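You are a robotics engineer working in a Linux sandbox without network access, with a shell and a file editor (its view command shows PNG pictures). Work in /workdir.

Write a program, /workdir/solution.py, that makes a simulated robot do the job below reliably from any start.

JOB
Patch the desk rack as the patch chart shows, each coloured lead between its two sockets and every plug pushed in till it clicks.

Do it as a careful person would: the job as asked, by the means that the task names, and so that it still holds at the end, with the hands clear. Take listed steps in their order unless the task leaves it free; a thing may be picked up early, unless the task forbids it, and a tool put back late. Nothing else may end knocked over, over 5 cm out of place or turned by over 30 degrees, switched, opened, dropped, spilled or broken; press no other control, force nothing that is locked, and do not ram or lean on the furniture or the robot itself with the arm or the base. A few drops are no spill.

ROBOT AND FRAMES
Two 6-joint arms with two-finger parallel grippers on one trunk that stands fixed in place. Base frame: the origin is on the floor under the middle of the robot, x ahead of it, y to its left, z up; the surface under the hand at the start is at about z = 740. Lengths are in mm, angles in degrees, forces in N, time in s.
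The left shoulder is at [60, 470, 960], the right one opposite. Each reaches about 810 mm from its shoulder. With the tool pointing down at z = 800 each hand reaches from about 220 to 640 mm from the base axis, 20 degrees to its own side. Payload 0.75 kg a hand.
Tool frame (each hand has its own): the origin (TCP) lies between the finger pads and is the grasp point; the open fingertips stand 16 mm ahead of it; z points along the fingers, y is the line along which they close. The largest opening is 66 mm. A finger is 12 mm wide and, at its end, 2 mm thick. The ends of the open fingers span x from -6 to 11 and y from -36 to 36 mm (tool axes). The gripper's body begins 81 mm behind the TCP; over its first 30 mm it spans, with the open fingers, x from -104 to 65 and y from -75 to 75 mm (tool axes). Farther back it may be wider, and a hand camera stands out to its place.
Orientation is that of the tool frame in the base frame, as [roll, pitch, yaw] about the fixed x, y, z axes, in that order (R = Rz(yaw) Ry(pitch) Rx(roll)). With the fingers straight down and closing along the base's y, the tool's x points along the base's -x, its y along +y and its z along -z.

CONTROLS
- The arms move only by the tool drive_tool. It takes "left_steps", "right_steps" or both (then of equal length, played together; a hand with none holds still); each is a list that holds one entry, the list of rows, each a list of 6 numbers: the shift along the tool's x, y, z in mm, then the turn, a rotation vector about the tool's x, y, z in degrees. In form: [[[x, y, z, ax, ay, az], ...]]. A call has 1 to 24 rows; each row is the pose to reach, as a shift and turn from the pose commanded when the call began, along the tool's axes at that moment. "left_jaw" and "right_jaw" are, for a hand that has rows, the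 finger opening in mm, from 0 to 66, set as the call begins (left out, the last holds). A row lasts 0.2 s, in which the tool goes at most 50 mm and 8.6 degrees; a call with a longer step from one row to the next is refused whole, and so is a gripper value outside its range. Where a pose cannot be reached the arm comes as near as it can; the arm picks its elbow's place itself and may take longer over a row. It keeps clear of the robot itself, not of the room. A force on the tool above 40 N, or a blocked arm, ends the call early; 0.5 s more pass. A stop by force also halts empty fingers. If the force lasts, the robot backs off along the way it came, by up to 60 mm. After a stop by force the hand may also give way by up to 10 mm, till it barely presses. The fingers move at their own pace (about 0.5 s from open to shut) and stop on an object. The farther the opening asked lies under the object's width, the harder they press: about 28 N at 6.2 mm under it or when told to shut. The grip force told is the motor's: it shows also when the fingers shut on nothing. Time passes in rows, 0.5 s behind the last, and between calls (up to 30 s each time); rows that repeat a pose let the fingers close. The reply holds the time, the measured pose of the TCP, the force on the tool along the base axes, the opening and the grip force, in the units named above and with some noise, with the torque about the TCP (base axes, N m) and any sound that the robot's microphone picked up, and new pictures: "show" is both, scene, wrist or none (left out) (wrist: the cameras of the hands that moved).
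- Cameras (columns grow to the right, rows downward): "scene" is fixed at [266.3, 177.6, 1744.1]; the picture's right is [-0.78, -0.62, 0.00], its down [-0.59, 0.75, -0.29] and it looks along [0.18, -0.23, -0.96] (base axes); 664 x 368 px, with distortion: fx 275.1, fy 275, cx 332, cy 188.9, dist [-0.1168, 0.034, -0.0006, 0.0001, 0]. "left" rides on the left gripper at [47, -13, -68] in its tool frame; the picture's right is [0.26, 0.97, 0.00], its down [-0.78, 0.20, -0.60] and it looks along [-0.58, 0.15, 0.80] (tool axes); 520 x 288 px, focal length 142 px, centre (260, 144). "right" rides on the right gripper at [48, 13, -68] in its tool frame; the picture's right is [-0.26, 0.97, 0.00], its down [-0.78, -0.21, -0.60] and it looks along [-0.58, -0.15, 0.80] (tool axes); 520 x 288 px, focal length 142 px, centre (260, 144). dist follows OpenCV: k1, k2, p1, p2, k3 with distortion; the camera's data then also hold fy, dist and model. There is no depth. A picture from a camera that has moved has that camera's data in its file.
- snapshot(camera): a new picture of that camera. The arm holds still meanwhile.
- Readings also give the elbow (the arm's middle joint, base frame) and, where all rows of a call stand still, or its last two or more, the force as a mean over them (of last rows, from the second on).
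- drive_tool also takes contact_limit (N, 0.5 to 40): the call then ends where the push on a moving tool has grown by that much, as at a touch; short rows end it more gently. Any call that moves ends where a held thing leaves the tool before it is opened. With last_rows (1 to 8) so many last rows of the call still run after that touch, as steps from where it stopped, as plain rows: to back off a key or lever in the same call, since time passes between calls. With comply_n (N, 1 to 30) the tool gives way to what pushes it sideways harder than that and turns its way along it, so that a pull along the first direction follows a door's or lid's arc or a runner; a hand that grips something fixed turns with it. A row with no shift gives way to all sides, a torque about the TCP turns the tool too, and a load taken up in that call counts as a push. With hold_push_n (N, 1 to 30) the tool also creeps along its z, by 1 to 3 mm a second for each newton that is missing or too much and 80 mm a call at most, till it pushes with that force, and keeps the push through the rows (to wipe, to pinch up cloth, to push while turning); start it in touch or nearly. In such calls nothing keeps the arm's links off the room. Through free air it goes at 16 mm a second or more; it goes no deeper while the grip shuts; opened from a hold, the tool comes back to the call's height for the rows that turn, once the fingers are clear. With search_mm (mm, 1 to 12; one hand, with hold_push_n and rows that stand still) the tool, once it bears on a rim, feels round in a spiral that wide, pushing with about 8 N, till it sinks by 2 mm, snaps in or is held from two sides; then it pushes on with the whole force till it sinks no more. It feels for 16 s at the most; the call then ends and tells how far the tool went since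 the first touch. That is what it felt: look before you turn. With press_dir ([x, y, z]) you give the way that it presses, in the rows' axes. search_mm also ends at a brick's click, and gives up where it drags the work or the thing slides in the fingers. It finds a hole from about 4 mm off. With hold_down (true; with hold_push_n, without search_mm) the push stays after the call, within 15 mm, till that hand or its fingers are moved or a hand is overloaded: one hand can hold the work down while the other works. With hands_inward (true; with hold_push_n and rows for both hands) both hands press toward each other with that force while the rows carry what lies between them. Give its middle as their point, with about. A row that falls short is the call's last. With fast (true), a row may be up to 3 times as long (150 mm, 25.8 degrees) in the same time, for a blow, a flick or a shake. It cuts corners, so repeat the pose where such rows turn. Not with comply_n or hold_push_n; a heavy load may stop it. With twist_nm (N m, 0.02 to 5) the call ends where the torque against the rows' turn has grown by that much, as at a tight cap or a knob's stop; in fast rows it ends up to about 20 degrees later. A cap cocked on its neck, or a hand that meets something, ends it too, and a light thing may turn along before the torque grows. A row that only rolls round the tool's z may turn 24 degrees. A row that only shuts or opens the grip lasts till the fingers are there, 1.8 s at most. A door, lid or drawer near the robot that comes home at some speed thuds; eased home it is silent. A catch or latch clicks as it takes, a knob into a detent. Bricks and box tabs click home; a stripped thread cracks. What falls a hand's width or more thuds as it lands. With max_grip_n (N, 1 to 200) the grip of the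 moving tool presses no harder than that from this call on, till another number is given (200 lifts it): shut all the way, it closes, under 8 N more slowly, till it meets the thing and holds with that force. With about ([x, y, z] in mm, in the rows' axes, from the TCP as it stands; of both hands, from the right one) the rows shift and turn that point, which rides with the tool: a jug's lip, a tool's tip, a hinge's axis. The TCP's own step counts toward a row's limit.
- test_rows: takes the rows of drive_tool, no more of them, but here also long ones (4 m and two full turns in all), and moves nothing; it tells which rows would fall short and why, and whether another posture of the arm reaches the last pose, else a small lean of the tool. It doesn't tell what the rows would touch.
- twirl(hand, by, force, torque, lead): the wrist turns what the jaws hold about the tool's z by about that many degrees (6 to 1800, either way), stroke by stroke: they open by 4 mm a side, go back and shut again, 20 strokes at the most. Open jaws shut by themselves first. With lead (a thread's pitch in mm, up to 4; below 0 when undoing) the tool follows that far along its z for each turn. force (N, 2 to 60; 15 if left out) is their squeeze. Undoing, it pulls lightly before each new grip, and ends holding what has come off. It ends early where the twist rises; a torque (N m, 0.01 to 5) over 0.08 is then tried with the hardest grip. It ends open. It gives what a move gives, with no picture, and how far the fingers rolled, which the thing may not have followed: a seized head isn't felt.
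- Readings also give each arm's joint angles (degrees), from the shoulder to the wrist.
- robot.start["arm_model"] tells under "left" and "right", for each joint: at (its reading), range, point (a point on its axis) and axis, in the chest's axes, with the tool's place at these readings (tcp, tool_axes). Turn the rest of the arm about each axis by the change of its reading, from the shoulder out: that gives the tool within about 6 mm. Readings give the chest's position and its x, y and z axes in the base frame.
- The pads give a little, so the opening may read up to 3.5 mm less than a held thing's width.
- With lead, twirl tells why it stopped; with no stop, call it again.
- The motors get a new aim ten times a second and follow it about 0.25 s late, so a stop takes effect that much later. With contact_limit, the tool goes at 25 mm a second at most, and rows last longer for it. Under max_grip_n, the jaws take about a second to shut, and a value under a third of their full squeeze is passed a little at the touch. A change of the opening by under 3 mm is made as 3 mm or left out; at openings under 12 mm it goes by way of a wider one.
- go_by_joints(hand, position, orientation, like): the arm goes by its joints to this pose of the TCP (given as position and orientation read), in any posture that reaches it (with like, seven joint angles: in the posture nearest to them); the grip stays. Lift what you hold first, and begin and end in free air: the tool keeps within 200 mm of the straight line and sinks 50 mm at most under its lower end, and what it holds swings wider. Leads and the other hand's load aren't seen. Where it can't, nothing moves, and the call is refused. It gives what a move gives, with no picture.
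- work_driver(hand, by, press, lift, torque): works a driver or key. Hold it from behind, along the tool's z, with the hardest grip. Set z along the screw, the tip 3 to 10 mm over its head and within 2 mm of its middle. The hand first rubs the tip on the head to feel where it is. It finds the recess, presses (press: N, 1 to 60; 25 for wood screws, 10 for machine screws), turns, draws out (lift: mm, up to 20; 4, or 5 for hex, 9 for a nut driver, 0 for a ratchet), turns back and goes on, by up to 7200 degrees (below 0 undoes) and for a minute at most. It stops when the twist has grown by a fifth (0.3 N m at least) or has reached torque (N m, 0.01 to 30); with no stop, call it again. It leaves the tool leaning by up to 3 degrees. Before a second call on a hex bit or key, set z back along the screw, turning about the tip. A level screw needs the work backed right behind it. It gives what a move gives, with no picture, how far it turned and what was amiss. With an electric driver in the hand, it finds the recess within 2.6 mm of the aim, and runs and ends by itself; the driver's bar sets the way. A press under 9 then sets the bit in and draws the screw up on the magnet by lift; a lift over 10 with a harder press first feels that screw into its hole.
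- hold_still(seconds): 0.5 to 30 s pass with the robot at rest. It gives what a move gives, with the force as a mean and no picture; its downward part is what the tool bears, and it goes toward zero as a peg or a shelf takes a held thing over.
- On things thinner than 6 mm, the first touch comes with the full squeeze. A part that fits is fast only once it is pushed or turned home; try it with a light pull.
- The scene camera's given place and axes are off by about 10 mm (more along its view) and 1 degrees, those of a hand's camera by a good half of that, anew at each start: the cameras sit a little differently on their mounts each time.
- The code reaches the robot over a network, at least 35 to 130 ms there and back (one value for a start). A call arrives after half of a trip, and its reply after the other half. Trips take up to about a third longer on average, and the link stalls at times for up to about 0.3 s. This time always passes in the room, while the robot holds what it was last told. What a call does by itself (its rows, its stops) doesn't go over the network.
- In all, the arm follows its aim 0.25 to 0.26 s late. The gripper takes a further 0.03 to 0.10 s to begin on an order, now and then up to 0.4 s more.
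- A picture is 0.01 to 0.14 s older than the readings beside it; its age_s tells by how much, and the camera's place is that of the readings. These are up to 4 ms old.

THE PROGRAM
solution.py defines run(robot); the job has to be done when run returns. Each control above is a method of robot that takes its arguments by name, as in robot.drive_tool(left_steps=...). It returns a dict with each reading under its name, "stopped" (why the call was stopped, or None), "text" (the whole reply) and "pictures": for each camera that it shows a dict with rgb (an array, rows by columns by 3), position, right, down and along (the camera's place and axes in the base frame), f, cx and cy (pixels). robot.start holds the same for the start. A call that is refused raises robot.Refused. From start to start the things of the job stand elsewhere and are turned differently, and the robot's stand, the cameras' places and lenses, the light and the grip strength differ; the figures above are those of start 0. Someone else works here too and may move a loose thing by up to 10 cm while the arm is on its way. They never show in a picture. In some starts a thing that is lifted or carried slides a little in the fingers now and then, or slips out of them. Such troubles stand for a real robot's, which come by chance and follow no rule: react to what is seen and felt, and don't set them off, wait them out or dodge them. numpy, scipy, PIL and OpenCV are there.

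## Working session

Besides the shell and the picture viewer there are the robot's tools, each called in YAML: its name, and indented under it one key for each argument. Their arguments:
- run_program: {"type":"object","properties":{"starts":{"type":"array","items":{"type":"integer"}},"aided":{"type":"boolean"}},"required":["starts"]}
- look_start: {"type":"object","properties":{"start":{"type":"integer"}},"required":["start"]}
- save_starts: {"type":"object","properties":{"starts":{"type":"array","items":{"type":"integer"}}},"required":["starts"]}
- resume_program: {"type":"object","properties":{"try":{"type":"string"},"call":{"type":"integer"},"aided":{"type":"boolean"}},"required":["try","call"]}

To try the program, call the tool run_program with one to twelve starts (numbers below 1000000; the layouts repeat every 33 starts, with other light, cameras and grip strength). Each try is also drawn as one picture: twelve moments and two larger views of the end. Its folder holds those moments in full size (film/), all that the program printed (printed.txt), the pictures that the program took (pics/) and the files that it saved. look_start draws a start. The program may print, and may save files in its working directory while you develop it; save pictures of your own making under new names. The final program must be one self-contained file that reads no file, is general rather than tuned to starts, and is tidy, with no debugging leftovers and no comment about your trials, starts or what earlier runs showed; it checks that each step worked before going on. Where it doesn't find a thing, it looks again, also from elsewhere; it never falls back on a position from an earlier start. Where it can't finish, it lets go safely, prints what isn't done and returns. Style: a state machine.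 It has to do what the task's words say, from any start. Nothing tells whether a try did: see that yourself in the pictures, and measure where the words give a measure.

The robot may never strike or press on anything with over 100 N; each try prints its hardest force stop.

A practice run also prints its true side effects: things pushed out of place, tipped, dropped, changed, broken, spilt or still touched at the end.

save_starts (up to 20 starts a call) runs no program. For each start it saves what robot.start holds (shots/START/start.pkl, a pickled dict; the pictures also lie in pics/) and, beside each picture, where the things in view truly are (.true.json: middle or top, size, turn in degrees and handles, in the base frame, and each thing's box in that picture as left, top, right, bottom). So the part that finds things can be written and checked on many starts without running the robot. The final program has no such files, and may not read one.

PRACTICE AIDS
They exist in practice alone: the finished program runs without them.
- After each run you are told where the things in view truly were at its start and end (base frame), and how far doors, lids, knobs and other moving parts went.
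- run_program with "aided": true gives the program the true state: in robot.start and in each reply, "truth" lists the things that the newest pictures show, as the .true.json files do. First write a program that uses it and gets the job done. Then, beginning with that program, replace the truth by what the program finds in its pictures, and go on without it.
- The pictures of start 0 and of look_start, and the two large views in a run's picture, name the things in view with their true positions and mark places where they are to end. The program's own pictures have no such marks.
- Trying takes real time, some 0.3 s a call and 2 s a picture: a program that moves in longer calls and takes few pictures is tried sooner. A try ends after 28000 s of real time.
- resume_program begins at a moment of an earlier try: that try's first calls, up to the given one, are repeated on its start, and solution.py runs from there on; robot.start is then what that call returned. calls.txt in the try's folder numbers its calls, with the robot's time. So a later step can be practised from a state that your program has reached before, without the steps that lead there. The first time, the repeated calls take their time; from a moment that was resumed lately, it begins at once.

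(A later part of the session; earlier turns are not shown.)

run_program:
  starts: [100,203,306,409,512,615,718,821,924,1027,1130,1233]
  aided: false

```text
start 100: the program ran to its end; ended at 1062 s after 379 calls; force stops 0; side effects: none; picture: runs/026_start100/film.png
truly, at the start (base frame, mm): red patch lead middle [296.0, 206.0, 745.0]; red patch plug middle [419.0, 211.0, 747.0], turned -98.0 degrees; red patch plug middle [417.0, 164.0, 747.0], turned -99.0 degrees; yellow patch lead middle [335.0, 286.0, 745.0]; yellow patch plug middle [457.0, 319.0, 747.0], turned -86.0 degrees; yellow patch plug middle [461.0, 269.0, 747.0], turned -87.0 degrees; blue patch lead middle [345.0, -96.0, 744.0]; blue patch plug middle [459.0, -41.0, 747.0], turned -77.0 degrees; blue patch plug middle [471.0, -92.0, 747.0], turned -76.0 degrees; white patch lead middle [360.0, 78.0, 744.0]; white patch plug middle [481.0, 115.0, 747.0], turned -85.0 degrees; white patch plug middle [485.0, 63.0, 747.0], turned -85.0 degrees; green patch lead middle [350.0, -302.0, 744.0]; green patch plug middle [452.0, -227.0, 747.0], turned -65.0 degrees; green patch plug middle [474.0, -274.0, 747.0], turned -65.0 degrees
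truly, at the end (base frame, mm): red patch lead middle [422.0, 321.0, 763.0]; red patch plug middle [536.0, 285.0, 774.0], turned -91.0 degrees; red patch plug middle [537.0, 350.0, 774.0], turned -90.0 degrees; yellow patch lead middle [414.0, 179.0, 761.0]; yellow patch plug middle [536.0, 216.0, 774.0], turned -90.0 degrees; yellow patch plug middle [537.0, 140.0, 774.0], turned -90.0 degrees; blue patch lead middle [426.0, -25.0, 761.0]; blue patch plug middle [537.0, 89.0, 774.0], turned -88.0 degrees; blue patch plug middle [537.0, -135.0, 774.0], turned -91.0 degrees; white patch lead middle [429.0, -80.0, 762.0]; white patch plug middle [537.0, 39.0, 774.0], turned -89.0 degrees; white patch plug middle [537.0, -204.0, 774.0], turned -91.0 degrees; green patch lead middle [433.0, -139.0, 765.0]; green patch plug middle [537.0, -11.0, 774.0], turned -88.0 degrees; green patch plug middle [537.0, -269.0, 774.0], turned -92.0 degrees
red plug for socket 3: lift ended early: stopped in row 10 (left hand): the held thing left the tool; the commanded pose is now the measured one
yellow plug for socket 5: lift ended early: stopped in row 9 (left hand): the held thing left the tool; the commanded pose is now the measured one
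All leads are patched.

start 203: the program ran to its end; ended at 844 s after 338 calls; force stops 0; side effects: none; picture: runs/026_start203/film.png
truly, at the start (base frame, mm): red patch lead middle [330.0, 183.0, 746.0]; red patch plug middle [457.0, 180.0, 747.0], turned -103.0 degrees; red patch plug middle [443.0, 123.0, 747.0], turned -106.0 degrees; yellow patch lead middle [356.0, 224.0, 744.0]; yellow patch plug middle [473.0, 272.0, 747.0], turned -80.0 degrees; yellow patch plug middle [482.0, 221.0, 747.0], turned -79.0 degrees; blue patch lead middle [327.0, -183.0, 744.0]; blue patch plug middle [427.0, -116.0, 747.0], turned -59.0 degrees; blue patch plug middle [453.0, -160.0, 747.0], turned -59.0 degrees; white patch lead middle [338.0, 38.0, 744.0]; white patch plug middle [460.0, 72.0, 747.0], turned -86.0 degrees; white patch plug middle [462.0, 21.0, 747.0], turned -87.0 degrees; green patch lead middle [275.0, -276.0, 743.0]; green patch plug middle [397.0, -243.0, 747.0], turned -87.0 degrees; green patch plug middle [400.0, -295.0, 747.0], turned -87.0 degrees
truly, at the end (base frame, mm): red patch lead middle [413.0, 266.0, 760.0]; red patch plug middle [537.0, 300.0, 774.0], turned -90.0 degrees; red patch plug middle [536.0, 234.0, 774.0], turned -90.0 degrees; yellow patch lead middle [424.0, 122.0, 763.0]; yellow patch plug middle [537.0, 90.0, 774.0], turned -91.0 degrees; yellow patch plug middle [537.0, 165.0, 774.0], turned -89.0 degrees; blue patch lead middle [425.0, -69.0, 763.0]; blue patch plug middle [537.0, 39.0, 773.0], turned -88.0 degrees; blue patch plug middle [536.0, -185.0, 773.0], turned -91.0 degrees; white patch lead middle [429.0, -131.0, 762.0]; white patch plug middle [537.0, -11.0, 774.0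], turned -88.0 degrees; white patch plug middle [537.0, -254.0, 774.0], turned -90.0 degrees; green patch lead middle [432.0, -191.0, 765.0]; green patch plug middle [536.0, -61.0, 774.0], turned -88.0 degrees; green patch plug middle [537.0, -319.0, 774.0], turned -92.0 degrees
All leads are patched.

start 306: the program ran to its end; ended at 911 s after 356 calls; force stops 0; side effects: none; picture: runs/026_start306/film.png
truly, at the start (base frame, mm): red patch lead middle [295.0, 104.0, 744.0]; red patch plug middle [400.0, 167.0, 747.0], turned -71.0 degrees; red patch plug middle [423.0, 122.0, 747.0], turned -71.0 degrees; yellow patch lead middle [297.0, 256.0, 744.0]; yellow patch plug middle [390.0, 341.0, 747.0], turned -59.0 degrees; yellow patch plug middle [416.0, 296.0, 747.0], turned -59.0 degrees; blue patch lead middle [275.0, -91.0, 744.0]; blue patch plug middle [392.0, -38.0, 747.0], turned -78.0 degrees; blue patch plug middle [398.0, -91.0, 747.0], turned -75.0 degrees; white patch lead middle [291.0, 43.0, 746.0]; white patch plug middle [412.0, 79.0, 747.0], turned -86.0 degrees; white patch plug middle [418.0, 20.0, 747.0], turned -88.0 degrees; green patch lead middle [296.0, -229.0, 748.0]; green patch plug middle [421.0, -205.0, 747.0], turned 107.0 degrees; green patch plug middle [400.0, -246.0, 748.0], turned 72.0 degrees
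truly, at the end (base frame, mm): red patch lead middle [363.0, 315.0, 763.0]; red patch plug middle [487.0, 350.0, 774.0], turned -90.0 degrees; red patch plug middle [487.0, 284.0, 774.0], turned -90.0 degrees; yellow patch lead middle [374.0, 172.0, 763.0]; yellow patch plug middle [487.0, 140.0, 774.0], turned -91.0 degrees; yellow patch plug middle [487.0, 216.0, 774.0], turned -90.0 degrees; blue patch lead middle [375.0, -26.0, 763.0]; blue patch plug middle [487.0, 89.0, 774.0], turned -88.0 degrees; blue patch plug middle [487.0, -135.0, 774.0], turned -91.0 degrees; white patch lead middle [379.0, -79.0, 764.0]; white patch plug middle [487.0, 39.0, 774.0], turned -89.0 degrees; white patch plug middle [487.0, -203.0, 774.0], turned -91.0 degrees; green patch lead middle [385.0, -138.0, 771.0]; green patch plug middle [487.0, -11.0, 774.0], turned 92.0 degrees; green patch plug middle [487.0, -269.0, 774.0], turned 88.0 degrees
All leads are patched.

start 409: the program ran to its end; ended at 1263 s after 462 calls; force stops 0; side effects: none; picture: runs/026_start409/film.png
truly, at the start (base frame, mm): red patch lead middle [296.0, 143.0, 744.0]; red patch plug middle [422.0, 159.0, 747.0], turned -94.0 degrees; red patch plug middle [418.0, 108.0, 747.0], turned -94.0 degrees; yellow patch lead middle [326.0, 323.0, 744.0]; yellow patch plug middle [452.0, 326.0, 747.0], turned -100.0 degrees; yellow patch plug middle [443.0, 275.0, 747.0], turned -100.0 degrees; blue patch lead middle [307.0, -138.0, 746.0]; blue patch plug middle [432.0, -113.0, 747.0], turned -91.0 degrees; blue patch plug middle [429.0, -167.0, 747.0], turned -91.0 degrees; white patch lead middle [359.0, 17.0, 744.0]; white patch plug middle [477.0, 61.0, 747.0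], turned -82.0 degrees; white patch plug middle [485.0, 9.0, 747.0], turned -82.0 degrees; green patch lead middle [313.0, -234.0, 745.0]; green patch plug middle [437.0, -254.0, 747.0], turned -110.0 degrees; green patch plug middle [420.0, -302.0, 747.0], turned -110.0 degrees
truly, at the end (base frame, mm): red patch lead middle [414.0, 266.0, 760.0]; red patch plug middle [537.0, 300.0, 774.0], turned -90.0 degrees; red patch plug middle [537.0, 234.0, 774.0], turned -90.0 degrees; yellow patch lead middle [424.0, 122.0, 763.0]; yellow patch plug middle [537.0, 91.0, 774.0], turned -91.0 degrees; yellow patch plug middle [537.0, 166.0, 774.0], turned -90.0 degrees; blue patch lead middle [426.0, -74.0, 762.0]; blue patch plug middle [537.0, 39.0, 774.0], turned -88.0 degrees; blue patch plug middle [537.0, -185.0, 774.0], turned -92.0 degrees; white patch lead middle [434.0, -133.0, 773.0]; white patch plug middle [537.0, -253.0, 774.0], turned -91.0 degrees; white patch plug middle [537.0, -11.0, 774.0], turned -88.0 degrees; green patch lead middle [433.0, -189.0, 760.0]; green patch plug middle [537.0, -61.0, 773.0], turned -88.0 degrees; green patch plug middle [536.0, -319.0, 774.0], turned -92.0 degrees
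white plug for socket 7: it doesn't go in
All leads are patched.

start 512: the program ran to its end; ended at 1129 s after 406 calls; force stops 0; side effects: none; picture: runs/026_start512/film.png
truly, at the start (base frame, mm): red patch lead middle [292.0, 71.0, 744.0]; red patch plug middle [418.0, 64.0, 747.0], turned -105.0 degrees; red patch plug middle [405.0, 14.0, 747.0], turned -105.0 degrees; yellow patch lead middle [248.0, 195.0, 744.0]; yellow patch plug middle [369.0, 231.0, 747.0], turned -85.0 degrees; yellow patch plug middle [374.0, 179.0, 747.0], turned -85.0 degrees; blue patch lead middle [292.0, -156.0, 744.0]; blue patch plug middle [420.0, -201.0, 747.0], turned -119.0 degrees; blue patch plug middle [371.0, -246.0, 747.0], turned -123.0 degrees; white patch lead middle [310.0, -178.0, 750.0]; white patch plug middle [356.0, -62.0, 747.0], turned -36.0 degrees; white patch plug middle [428.0, -108.0, 748.0], turned -50.0 degrees; green patch lead middle [311.0, -327.0, 744.0]; green patch plug middle [437.0, -321.0, 747.0], turned -99.0 degrees; green patch plug middle [429.0, -372.0, 747.0], turned -99.0 degrees
truly, at the end (base frame, mm): red patch lead middle [372.0, 218.0, 763.0]; red patch plug middle [487.0, 184.0, 774.0], turned -91.0 degrees; red patch plug middle [487.0, 250.0, 774.0], turned -90.0 degrees; yellow patch lead middle [373.0, 77.0, 763.0]; yellow patch plug middle [487.0, 41.0, 774.0], turned -91.0 degrees; yellow patch plug middle [487.0, 115.0, 774.0], turned -89.0 degrees; blue patch lead middle [374.0, -129.0, 762.0]; blue patch plug middle [487.0, -11.0, 774.0], turned -88.0 degrees; blue patch plug middle [486.0, -235.0, 774.0], turned -92.0 degrees; white patch lead middle [344.0, -97.0, 754.0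]; white patch plug middle [438.0, -193.0, 747.0], turned 61.0 degrees; white patch plug middle [486.0, -60.0, 774.0], turned 90.0 degrees; green patch lead middle [382.0, -240.0, 767.0]; green patch plug middle [487.0, -111.0, 774.0], turned -88.0 degrees; green patch plug middle [486.0, -369.0, 774.0], turned -92.0 degrees
white plug for socket 11: there is no room for the hand
white plug for socket 11: the fingers shut to 1.9 mm on its cable
white plug for socket 11: there is no room for the hand
white plug for socket 11: there is no room for the hand
white plug for socket 11: the fingers shut to 1.5 mm on its cable
Not done or not confirmed: white plug in socket 11

start 615: the program ran to its end; ended at 1021 s after 356 calls; force stops 0; side effects: none; picture: runs/026_start615/film.png
truly, at the start (base frame, mm): red patch lead middle [291.0, 251.0, 744.0]; red patch plug middle [415.0, 229.0, 747.0], turned -112.0 degrees; red patch plug middle [396.0, 181.0, 747.0], turned -112.0 degrees; yellow patch lead middle [307.0, 363.0, 744.0]; yellow patch plug middle [433.0, 370.0, 747.0], turned -98.0 degrees; yellow patch plug middle [426.0, 319.0, 747.0], turned -98.0 degrees; blue patch lead middle [285.0, -86.0, 746.0]; blue patch plug middle [393.0, -15.0, 747.0], turned -65.0 degrees; blue patch plug middle [397.0, -45.0, 747.0], turned -60.0 degrees; white patch lead middle [316.0, 48.0, 744.0]; white patch plug middle [433.0, 97.0, 747.0], turned -79.0 degrees; white patch plug middle [442.0, 46.0, 747.0], turned -79.0 degrees; green patch lead middle [260.0, -164.0, 745.0]; green patch plug middle [374.0, -123.0, 747.0], turned -82.0 degrees; green patch plug middle [392.0, -176.0, 747.0], turned -85.0 degrees
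truly, at the end (base frame, mm): red patch lead middle [364.0, 366.0, 761.0]; red patch plug middle [487.0, 400.0, 774.0], turned -90.0 degrees; red patch plug middle [487.0, 334.0, 774.0], turned -90.0 degrees; yellow patch lead middle [373.0, 228.0, 763.0]; yellow patch plug middle [487.0, 190.0, 774.0], turned -91.0 degrees; yellow patch plug middle [487.0, 266.0, 774.0], turned -90.0 degrees; blue patch lead middle [376.0, 23.0, 761.0]; blue patch plug middle [487.0, 139.0, 774.0], turned -88.0 degrees; blue patch plug middle [487.0, -85.0, 774.0], turned -91.0 degrees; white patch lead middle [379.0, -29.0, 764.0]; white patch plug middle [487.0, 89.0, 774.0], turned -89.0 degrees; white patch plug middle [487.0, -154.0, 774.0], turned -91.0 degrees; green patch lead middle [388.0, -90.0, 766.0]; green patch plug middle [487.0, -219.0, 774.0], turned -91.0 degrees; green patch plug middle [487.0, 39.0, 774.0], turned -88.0 degrees
All leads are patched.

start 718: the program ran to its end; ended at 1069 s after 400 calls; force stops 0; side effects: none; picture: runs/026_start718/film.png
truly, at the start (base frame, mm): red patch lead middle [340.0, 244.0, 745.0]; red patch plug middle [466.0, 210.0, 748.0], turned -115.0 degrees; red patch plug middle [437.0, 170.0, 747.0], turned -114.0 degrees; yellow patch lead middle [341.0, 267.0, 745.0]; yellow patch plug middle [441.0, 345.0, 747.0], turned -64.0 degrees; yellow patch plug middle [462.0, 299.0, 747.0], turned -63.0 degrees; blue patch lead middle [355.0, -176.0, 748.0]; blue patch plug middle [468.0, -116.0, 748.0], turned -74.0 degrees; blue patch plug middle [482.0, -172.0, 747.0], turned -75.0 degrees; white patch lead middle [315.0, 68.0, 744.0]; white patch plug middle [438.0, 94.0, 747.0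], turned -90.0 degrees; white patch plug middle [438.0, 42.0, 747.0], turned -90.0 degrees; green patch lead middle [376.0, -186.0, 744.0]; green patch plug middle [492.0, -237.0, 747.0], turned -126.0 degrees; green patch plug middle [462.0, -279.0, 747.0], turned -125.0 degrees
truly, at the end (base frame, mm): red patch lead middle [414.0, 317.0, 762.0]; red patch plug middle [537.0, 350.0, 774.0], turned -89.0 degrees; red patch plug middle [537.0, 284.0, 774.0], turned -90.0 degrees; yellow patch lead middle [414.0, 179.0, 760.0]; yellow patch plug middle [537.0, 216.0, 774.0], turned -90.0 degrees; yellow patch plug middle [537.0, 140.0, 774.0], turned -90.0 degrees; blue patch lead middle [425.0, -25.0, 765.0]; blue patch plug middle [537.0, 89.0, 774.0], turned -88.0 degrees; blue patch plug middle [537.0, -135.0, 774.0], turned -91.0 degrees; white patch lead middle [429.0, -79.0, 763.0]; white patch plug middle [537.0, 39.0, 774.0], turned -88.0 degrees; white patch plug middle [537.0, -204.0, 774.0], turned -91.0 degrees; green patch lead middle [433.0, -140.0, 768.0]; green patch plug middle [537.0, -11.0, 774.0], turned -88.0 degrees; green patch plug middle [537.0, -269.0, 774.0], turned -92.0 degrees
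green plug for socket 8: lift ended early: stopped in row 10 (right hand): the held thing left the tool; the commanded pose is now the measured one
All leads are patched.

start 821: the program ran to its end; ended at 841 s after 349 calls; force stops 0; side effects: none; picture: runs/026_start821/film.png
truly, at the start (base frame, mm): red patch lead middle [316.0, 67.0, 744.0]; red patch plug middle [434.0, 113.0, 747.0], turned -81.0 degrees; red patch plug middle [442.0, 62.0, 747.0], turned -80.0 degrees; yellow patch lead middle [352.0, 250.0, 744.0]; yellow patch plug middle [465.0, 306.0, 747.0], turned -76.0 degrees; yellow patch plug middle [478.0, 256.0, 747.0], turned -75.0 degrees; blue patch lead middle [304.0, -154.0, 744.0]; blue patch plug middle [427.0, -127.0, 747.0], turned -89.0 degrees; blue patch plug middle [428.0, -179.0, 747.0], turned -89.0 degrees; white patch lead middle [362.0, 28.0, 749.0]; white patch plug middle [489.0, 10.0, 747.0], turned -112.0 degrees; white patch plug middle [470.0, -38.0, 747.0], turned -112.0 degrees; green patch lead middle [346.0, -334.0, 744.0]; green patch plug middle [451.0, -263.0, 747.0], turned -68.0 degrees; green patch plug middle [471.0, -311.0, 747.0], turned -67.0 degrees
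truly, at the end (base frame, mm): red patch lead middle [414.0, 267.0, 761.0]; red patch plug middle [537.0, 300.0, 774.0], turned -90.0 degrees; red patch plug middle [537.0, 234.0, 774.0], turned -90.0 degrees; yellow patch lead middle [425.0, 118.0, 762.0]; yellow patch plug middle [537.0, 90.0, 774.0], turned -90.0 degrees; yellow patch plug middle [537.0, 166.0, 774.0], turned -89.0 degrees; blue patch lead middle [425.0, -74.0, 764.0]; blue patch plug middle [537.0, 39.0, 774.0], turned -88.0 degrees; blue patch plug middle [537.0, -185.0, 774.0], turned -92.0 degrees; white patch lead middle [428.0, -131.0, 766.0]; white patch plug middle [537.0, -11.0, 774.0], turned -88.0 degrees; white patch plug middle [537.0, -254.0, 774.0], turned -90.0 degrees; green patch lead middle [432.0, -190.0, 769.0]; green patch plug middle [537.0, -61.0, 774.0], turned -88.0 degrees; green patch plug middle [537.0, -319.0, 774.0], turned -93.0 degrees
All leads are patched.

start 924: the program ran to its end; ended at 868 s after 349 calls; force stops 0; side effects: none; picture: runs/026_start924/film.png
truly, at the start (base frame, mm): red patch lead middle [356.0, 104.0, 744.0]; red patch plug middle [482.0, 100.0, 747.0], turned -104.0 degrees; red patch plug middle [469.0, 49.0, 747.0], turned -104.0 degrees; yellow patch lead middle [345.0, 232.0, 744.0]; yellow patch plug middle [469.0, 208.0, 747.0], turned -113.0 degrees; yellow patch plug middle [449.0, 160.0, 747.0], turned -113.0 degrees; blue patch lead middle [362.0, -219.0, 744.0]; blue patch plug middle [488.0, -202.0, 747.0], turned -94.0 degrees; blue patch plug middle [484.0, -254.0, 747.0], turned -94.0 degrees; white patch lead middle [343.0, -17.0, 744.0]; white patch plug middle [463.0, -57.0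, 747.0], turned -120.0 degrees; white patch plug middle [437.0, -102.0, 747.0], turned -120.0 degrees; green patch lead middle [356.0, -354.0, 744.0]; green patch plug middle [481.0, -331.0, 747.0], turned -91.0 degrees; green patch plug middle [479.0, -383.0, 747.0], turned -91.0 degrees
truly, at the end (base frame, mm): red patch lead middle [413.0, 215.0, 763.0]; red patch plug middle [537.0, 250.0, 774.0], turned -90.0 degrees; red patch plug middle [537.0, 184.0, 774.0], turned -90.0 degrees; yellow patch lead middle [423.0, 74.0, 763.0]; yellow patch plug middle [537.0, 40.0, 774.0], turned -91.0 degrees; yellow patch plug middle [537.0, 116.0, 774.0], turned -89.0 degrees; blue patch lead middle [426.0, -123.0, 761.0]; blue patch plug middle [537.0, -11.0, 774.0], turned -88.0 degrees; blue patch plug middle [537.0, -235.0, 774.0], turned -91.0 degrees; white patch lead middle [430.0, -179.0, 763.0]; white patch plug middle [537.0, -61.0, 774.0], turned -89.0 degrees; white patch plug middle [537.0, -303.0, 774.0], turned -91.0 degrees; green patch lead middle [432.0, -239.0, 765.0]; green patch plug middle [536.0, -111.0, 774.0], turned -88.0 degrees; green patch plug middle [537.0, -369.0, 774.0], turned -92.0 degrees
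All leads are patched.

start 1027: the program ran to its end; ended at 1095 s after 406 calls; force stops 0; side effects: none; picture: runs/026_start1027/film.png
truly, at the start (base frame, mm): red patch lead middle [316.0, 148.0, 746.0]; red patch plug middle [438.0, 170.0, 747.0], turned -92.0 degrees; red patch plug middle [441.0, 114.0, 747.0], turned -94.0 degrees; yellow patch lead middle [337.0, 240.0, 745.0]; yellow patch plug middle [450.0, 295.0, 747.0], turned -76.0 degrees; yellow patch plug middle [460.0, 257.0, 747.0], turned -71.0 degrees; blue patch lead middle [324.0, -90.0, 744.0]; blue patch plug middle [449.0, -110.0, 747.0], turned -111.0 degrees; blue patch plug middle [431.0, -158.0, 747.0], turned -111.0 degrees; white patch lead middle [322.0, 24.0, 744.0]; white patch plug middle [442.0, 64.0, 747.0], turned -84.0 degrees; white patch plug middle [448.0, 12.0, 747.0], turned -83.0 degrees; green patch lead middle [264.0, -271.0, 743.0]; green patch plug middle [389.0, -255.0, 747.0], turned -94.0 degrees; green patch plug middle [385.0, -306.0, 747.0], turned -94.0 degrees
truly, at the end (base frame, mm): red patch lead middle [414.0, 267.0, 763.0]; red patch plug middle [537.0, 300.0, 774.0], turned -90.0 degrees; red patch plug middle [537.0, 234.0, 774.0], turned -90.0 degrees; yellow patch lead middle [414.0, 128.0, 763.0]; yellow patch plug middle [537.0, 166.0, 774.0], turned -90.0 degrees; yellow patch plug middle [537.0, 90.0, 774.0], turned -90.0 degrees; blue patch lead middle [425.0, -75.0, 763.0]; blue patch plug middle [537.0, 39.0, 774.0], turned -88.0 degrees; blue patch plug middle [537.0, -185.0, 774.0], turned -92.0 degrees; white patch lead middle [429.0, -129.0, 763.0]; white patch plug middle [537.0, -11.0, 774.0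], turned -89.0 degrees; white patch plug middle [537.0, -253.0, 774.0], turned -91.0 degrees; green patch lead middle [433.0, -190.0, 767.0]; green patch plug middle [537.0, -61.0, 774.0], turned -88.0 degrees; green patch plug middle [537.0, -319.0, 774.0], turned -92.0 degrees
blue plug for socket 6: it doesn't go in
blue plug for socket 6: it doesn't go in
All leads are patched.

start 1130: the program ran to its end; ended at 1458 s after 536 calls; force stops 0; side effects: none; picture: runs/026_start1130/film.png
truly, at the start (base frame, mm): red patch lead middle [335.0, 197.0, 745.0]; red patch plug middle [459.0, 213.0, 747.0], turned -94.0 degrees; red patch plug middle [458.0, 162.0, 747.0], turned -94.0 degrees; yellow patch lead middle [297.0, 282.0, 746.0]; yellow patch plug middle [412.0, 337.0, 747.0], turned -75.0 degrees; yellow patch plug middle [422.0, 288.0, 747.0], turned -76.0 degrees; blue patch lead middle [359.0, -47.0, 745.0]; blue patch plug middle [484.0, -39.0, 747.0], turned -98.0 degrees; blue patch plug middle [479.0, -86.0, 747.0], turned -96.0 degrees; white patch lead middle [347.0, 48.0, 744.0]; white patch plug middle [464.0, 106.0, 747.0], turned -75.0 degrees; white patch plug middle [468.0, 55.0, 747.0], turned -73.0 degrees; green patch lead middle [318.0, -174.0, 744.0]; green patch plug middle [444.0, -169.0, 747.0], turned -99.0 degrees; green patch plug middle [436.0, -220.0, 747.0], turned -99.0 degrees
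truly, at the end (base frame, mm): red patch lead middle [414.0, 317.0, 761.0]; red patch plug middle [537.0, 350.0, 774.0], turned -90.0 degrees; red patch plug middle [537.0, 284.0, 774.0], turned -90.0 degrees; yellow patch lead middle [424.0, 170.0, 763.0]; yellow patch plug middle [537.0, 140.0, 774.0], turned -91.0 degrees; yellow patch plug middle [537.0, 216.0, 774.0], turned -89.0 degrees; blue patch lead middle [426.0, -23.0, 761.0]; blue patch plug middle [537.0, 89.0, 774.0], turned -88.0 degrees; blue patch plug middle [537.0, -135.0, 774.0], turned -91.0 degrees; white patch lead middle [429.0, -80.0, 762.0]; white patch plug middle [537.0, 39.0, 774.0], turned -88.0 degrees; white patch plug middle [537.0, -203.0, 774.0], turned -91.0 degrees; green patch lead middle [433.0, -140.0, 767.0]; green patch plug middle [537.0, -11.0, 774.0], turned -88.0 degrees; green patch plug middle [537.0, -269.0, 774.0], turned -92.0 degrees
green plug for socket 8: it doesn't go in
green plug for socket 8: it doesn't go in
green plug for socket 8: it doesn't go in
green plug for socket 8: it doesn't go in
green plug for socket 8: it doesn't go in
All leads are patched.

start 1233: the program ran to its end; ended at 956 s after 385 calls; force stops 0; side effects: none; picture: runs/026_start1233/film.png
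truly, at the start (base frame, mm): red patch lead middle [301.0, 207.0, 744.0]; red patch plug middle [427.0, 194.0, 747.0], turned -108.0 degrees; red patch plug middle [411.0, 144.0, 747.0], turned -108.0 degrees; yellow patch lead middle [286.0, 324.0, 744.0]; yellow patch plug middle [412.0, 332.0, 747.0], turned -98.0 degrees; yellow patch plug middle [405.0, 281.0, 747.0], turned -98.0 degrees; blue patch lead middle [293.0, -105.0, 744.0]; blue patch plug middle [415.0, -73.0, 747.0], turned -87.0 degrees; blue patch plug middle [418.0, -125.0, 747.0], turned -87.0 degrees; white patch lead middle [301.0, 33.0, 744.0]; white patch plug middle [426.0, 56.0, 747.0], turned -91.0 degrees; white patch plug middle [424.0, 4.0, 747.0], turned -91.0 degrees; green patch lead middle [297.0, -228.0, 744.0]; green patch plug middle [422.0, -212.0, 747.0], turned -94.0 degrees; green patch plug middle [418.0, -264.0, 747.0], turned -94.0 degrees
truly, at the end (base frame, mm): red patch lead middle [363.0, 265.0, 764.0]; red patch plug middle [487.0, 300.0, 774.0], turned -90.0 degrees; red patch plug middle [487.0, 234.0, 774.0], turned -90.0 degrees; yellow patch lead middle [374.0, 118.0, 762.0]; yellow patch plug middle [487.0, 91.0, 774.0], turned -91.0 degrees; yellow patch plug middle [487.0, 166.0, 774.0], turned -89.0 degrees; blue patch lead middle [376.0, -72.0, 758.0]; blue patch plug middle [487.0, 39.0, 774.0], turned -88.0 degrees; blue patch plug middle [486.0, -185.0, 774.0], turned -92.0 degrees; white patch lead middle [386.0, -134.0, 768.0]; white patch plug middle [487.0, -254.0, 774.0], turned -90.0 degrees; white patch plug middle [487.0, -10.0, 774.0], turned -89.0 degrees; green patch lead middle [382.0, -189.0, 765.0]; green patch plug middle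 [487.0, -61.0, 774.0], turned -88.0 degrees; green patch plug middle [486.0, -319.0, 774.0], turned -92.0 degrees
All leads are patched.
```

View /workdir/runs/026_start512/film.png

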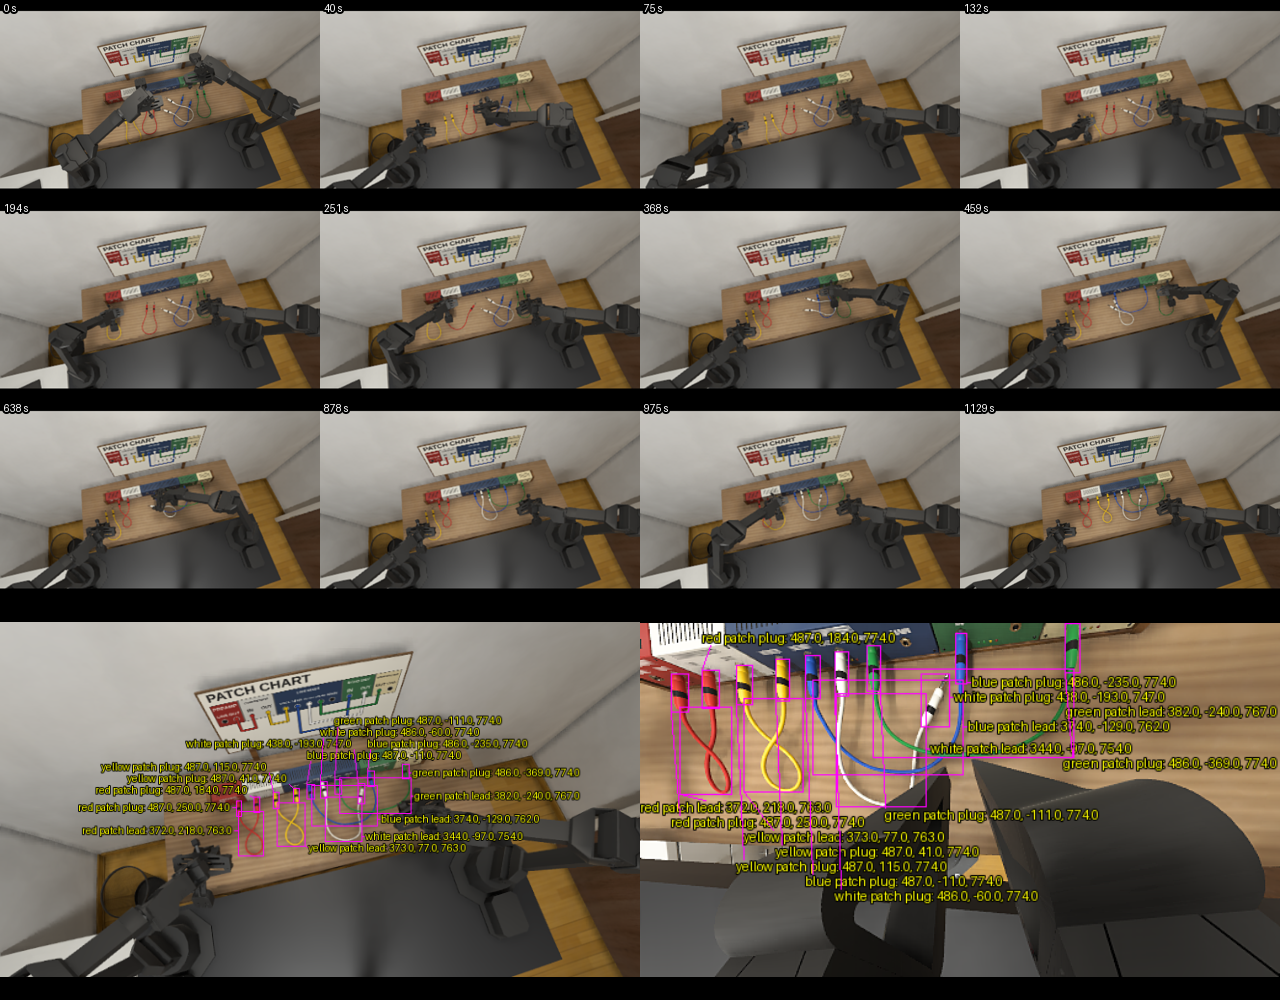

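```bash
cd /workdir && cp solution.py solution_026.py && cp -r src src_026 && ls runs/026_start512 | head; ls runs/026_start512/pics | wc -l; wc -l src/*.py; cat devlog.py | head -120
```

```text
calls.txt
film
film.png
pics
printed.txt
solution.py
408
   114 src/a_geometry.py
   147 src/b_picture.py
   179 src/c_rack.py
    53 src/d_fingers.py
   260 src/e_plug.py
    68 src/f_chart.py
   110 src/g_kinematics.py
    58 src/h_errors.py
   207 src/i_arm.py
   174 src/j_cables.py
   206 src/j_grips.py
   300 src/k_plan.py
   563 src/m_job.py
  2439 total


import pickle, time as _time
LOGS=[]
np.set_printoptions(suppress=True,precision=2,linewidth=200)
def plain(x):
    if isinstance(x,Pose): return (x.p,x.R)
    if isinstance(x,dict): return {a:plain(b) for a,b in x.items()}
    return x
CUR={'state':'','job':None,'arm':None,'looks':0}
def LOG(arm,kind,pics=None,**k):
    rep={a:b for a,b in arm.reply.items() if a!='pictures'}
    LOGS.append(plain(dict(kind=kind,state=CUR['state'],h=arm.hand,q=arm.q.copy(),rep=rep,pics=pics,mount=arm.mount,tool=arm.tool if arm.errors else None,**k)))
def P(*a):
    open('dev.txt','a').write(' '.join(str(x) for x in a)+'\n')
def _wrap(owner,name,after):
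    f=getattr(owner,name) if owner else globals()[name]
    def g(*a,**k):
        r=f(*a,**k); after(r,*a,**k); return r
    g.__name__=name
    setattr(owner,name,g) if owner else globals().__setitem__(name,g)
def _take(r,arm,reply):
    if hasattr(arm,'errors'):
        CUR['arm']=arm
        ex=[l for l in reply['text'].split('\n') if not l.startswith(('left','right','chest','time','stops so far'))]
        if ex: P('    !',reply['time'],ex)
        LOG(arm,'take')
_wrap(Arm,'take',_take)
_wrap(Arm,'glide',lambda r,arm,path,*a,**k:LOG(arm,'glide',target=path[-1],bias=arm.bias,band=arm.band,command=arm.command))
def _look(r,arm,*a):
    CUR['looks']+=1; r.n=CUR['looks']
    LOG(arm,'look',pics=arm.reply['pictures'][arm.hand],camera=r.camera,n=r.n,sees=arm.sees_rack,seated=set(CUR['job'].filled),origin=arm.errors.origin,ekf=arm.errors.state)
    if CUR['state'] in('calibrate',): P('  look',r.n,arm.hand,arm.sees_rack,CUR.get('track'))
_wrap(Arm,'look',_look)
_wrap(None,'track_rack',lambda r,*a:CUR.__setitem__('track',(round(r[2]),round(float(r[3]),2))))
def _rec(r,pic,prior,colour,spread):
    arm=CUR['arm']; p=r[0]; it=arm.tool.inv()@p
    LOG(arm,'plug',plug=p,prior=prior,colour=colour,n=pic.n,like=r.likeness,agree=r.agreeing,spread=spread)
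    P('  see',pic.n,CUR['track'],colour,'like %.2f'%r.likeness,r.agreeing,'tip',p.p,'ax',np.array([yaw_of(p),np.degrees(p.R[2,0])]),'inhand',it.p,np.degrees([it.R[1,0],np.arctan2(it.R[2,0],it.R[0,0])]),'w',arm.width)
_wrap(None,'recognise_plug',_rec)
_wrap(Arm,'settle',lambda r,arm,pose,point,*a:P('  settle %.2f'%r,arm.tool(point)-pose(point),'q',arm.q))
def _press(r,arm,pose,point,force):
    j=CUR['job']; P('  press',force,(arm.tool@j.held).p-SOCKETS[j.socket],'F',arm.force,arm.width,arm.clicked)
_wrap(Arm,'press',_press)
def _first(loose,job):
    LOG(CUR['arm'],'loose',loose=[(c,plain(p)) for c,p in loose],views=[p.n for p in CUR['job'].pictures])
    P('  loose',[p.n for p in CUR['job'].pictures],' '.join('%s(%.0f,%.0f,%.0f)'%(c[0],*p.p[:2],yaw_of(p)) for c,p in loose))
_wrap(Job,'find_all',_first)
#SCRIPT
_wrap(Planner,'first_step',lambda r,pl,ends,w:LOG(CUR['arm'],'plan',ends=[tuple(e._replace(taking=e.taking and [tuple(t) for t in e.taking])) for e in ends],step=r))
def _wind(ends):
    return ' '.join('%s%s=%d'%(a[0],b[0],winding(ends,a,b)) for a,b in combinations(sorted({e.colour for e in ends}),2) if winding(ends,a,b)>1)
_wrap(Planner,'plan',lambda r,pl,ends,w:P('  plan [%s] %.1f'%(_wind(ends),r.cost),' '.join('%s%.0f%s'%(ends[k].colour[0],ends[k].y,'>%d'%so if sp is None else '~%.0f'%sp) for k,so,sp in r.moves)))
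_wrap(None,'read_marks',lambda r,p,leads:P('  marks',leads[0][0],leads[1][0],r))
_wrap(None,'covered_length',lambda r,*a:r and P('  COVERED',r))
_wrap(Arm,'hop',lambda r,arm,q:P('  hop',q,arm.q))
_wrap(None,'way_out',lambda r,*a:P('  way_out',r))
_wrap(None,'cable_grip',lambda r,*a:P('  cable_grip',r and (r.p,yaw_of(r))))
_wrap(None,'free_spot',lambda r,arm,pics,c,plug,held,y,yaw,f:P('  free_spot',y,r and ((r@held).p,round(yaw_of(r@held)))))
def _state(name):
    f=getattr(Job,name)
    def g(self):
        CUR['state']=name; CUR['job']=self; m=self; t=CUR['arm'].reply['time'] if CUR['arm'] else 0
        extra=''
        if name in('approach','grasp','drag'): extra='%s %s->%d cost %.2f obs %.2f behind %d spot %s at %s yaw %.0f'%(m.arm.hand,m.colour,m.socket,m.grip.cost,m.grip.obstruction,m.grip.behind,m.spot if m.spot is None else round(m.spot),m.plug.p[:2],yaw_of(m.plug))
        if name in('push','back_out') and self.held: extra='tip %s F %s roll %d'%((m.arm.tool@self.held).p-SOCKETS[m.socket],m.arm.force,self.roll)
        P(t,name.upper(),extra)
        try: return f(self)
        except Interrupted as e: P('  INTERRUPTED',e); raise
    g.__name__=name; setattr(Job,name,g)
for _n in 'find_rack read_chart survey approach grasp lay_down withdraw carry enter back_out push release recover inspect regrip finish study_leads calibrate find_cameras clear_view lift drag put_back'.split():
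    if hasattr(Job,_n): _state(_n)
_wrap(Job,'setback',lambda r,self,why,state:P('  FAIL',why))
_wrap(None,'read_dots',lambda r,p:P('  dots',p.n,''.join('RYBWG-'[k] if v>0.9 else 'rybwg_'[k] if v>0 else '?' for k,v in zip(r.argmax(1),r.max(1)))))
_wrap(None,'find_chart',lambda r,p:P('  chart',r[0].minus(p.camera),'%.2f'%r[1]))
_wrap(None,'fit_mount',lambda r,*a:P('  mount %.2f'%r[1]))
_wrap(None,'way_up',lambda r,tool,held,f:P('  way_up',r,'bite %.1f'%bite(held)))
_run=run
def print(*a):
    if a[0].startswith(('All','Not')): __import__('builtins').print(a[0][:150])
def run(robot):
    t=_time.process_time()
    if 'IDS' in globals(): CUR['start']=IDS[min(IDS,key=lambda k:np.linalg.norm(np.array(k)-robot.start['right_position']))]
    try: _run(robot)
    finally:
        P('cpu',_time.process_time()-t); pickle.dump(LOGS,open('log.pkl','wb'))
```

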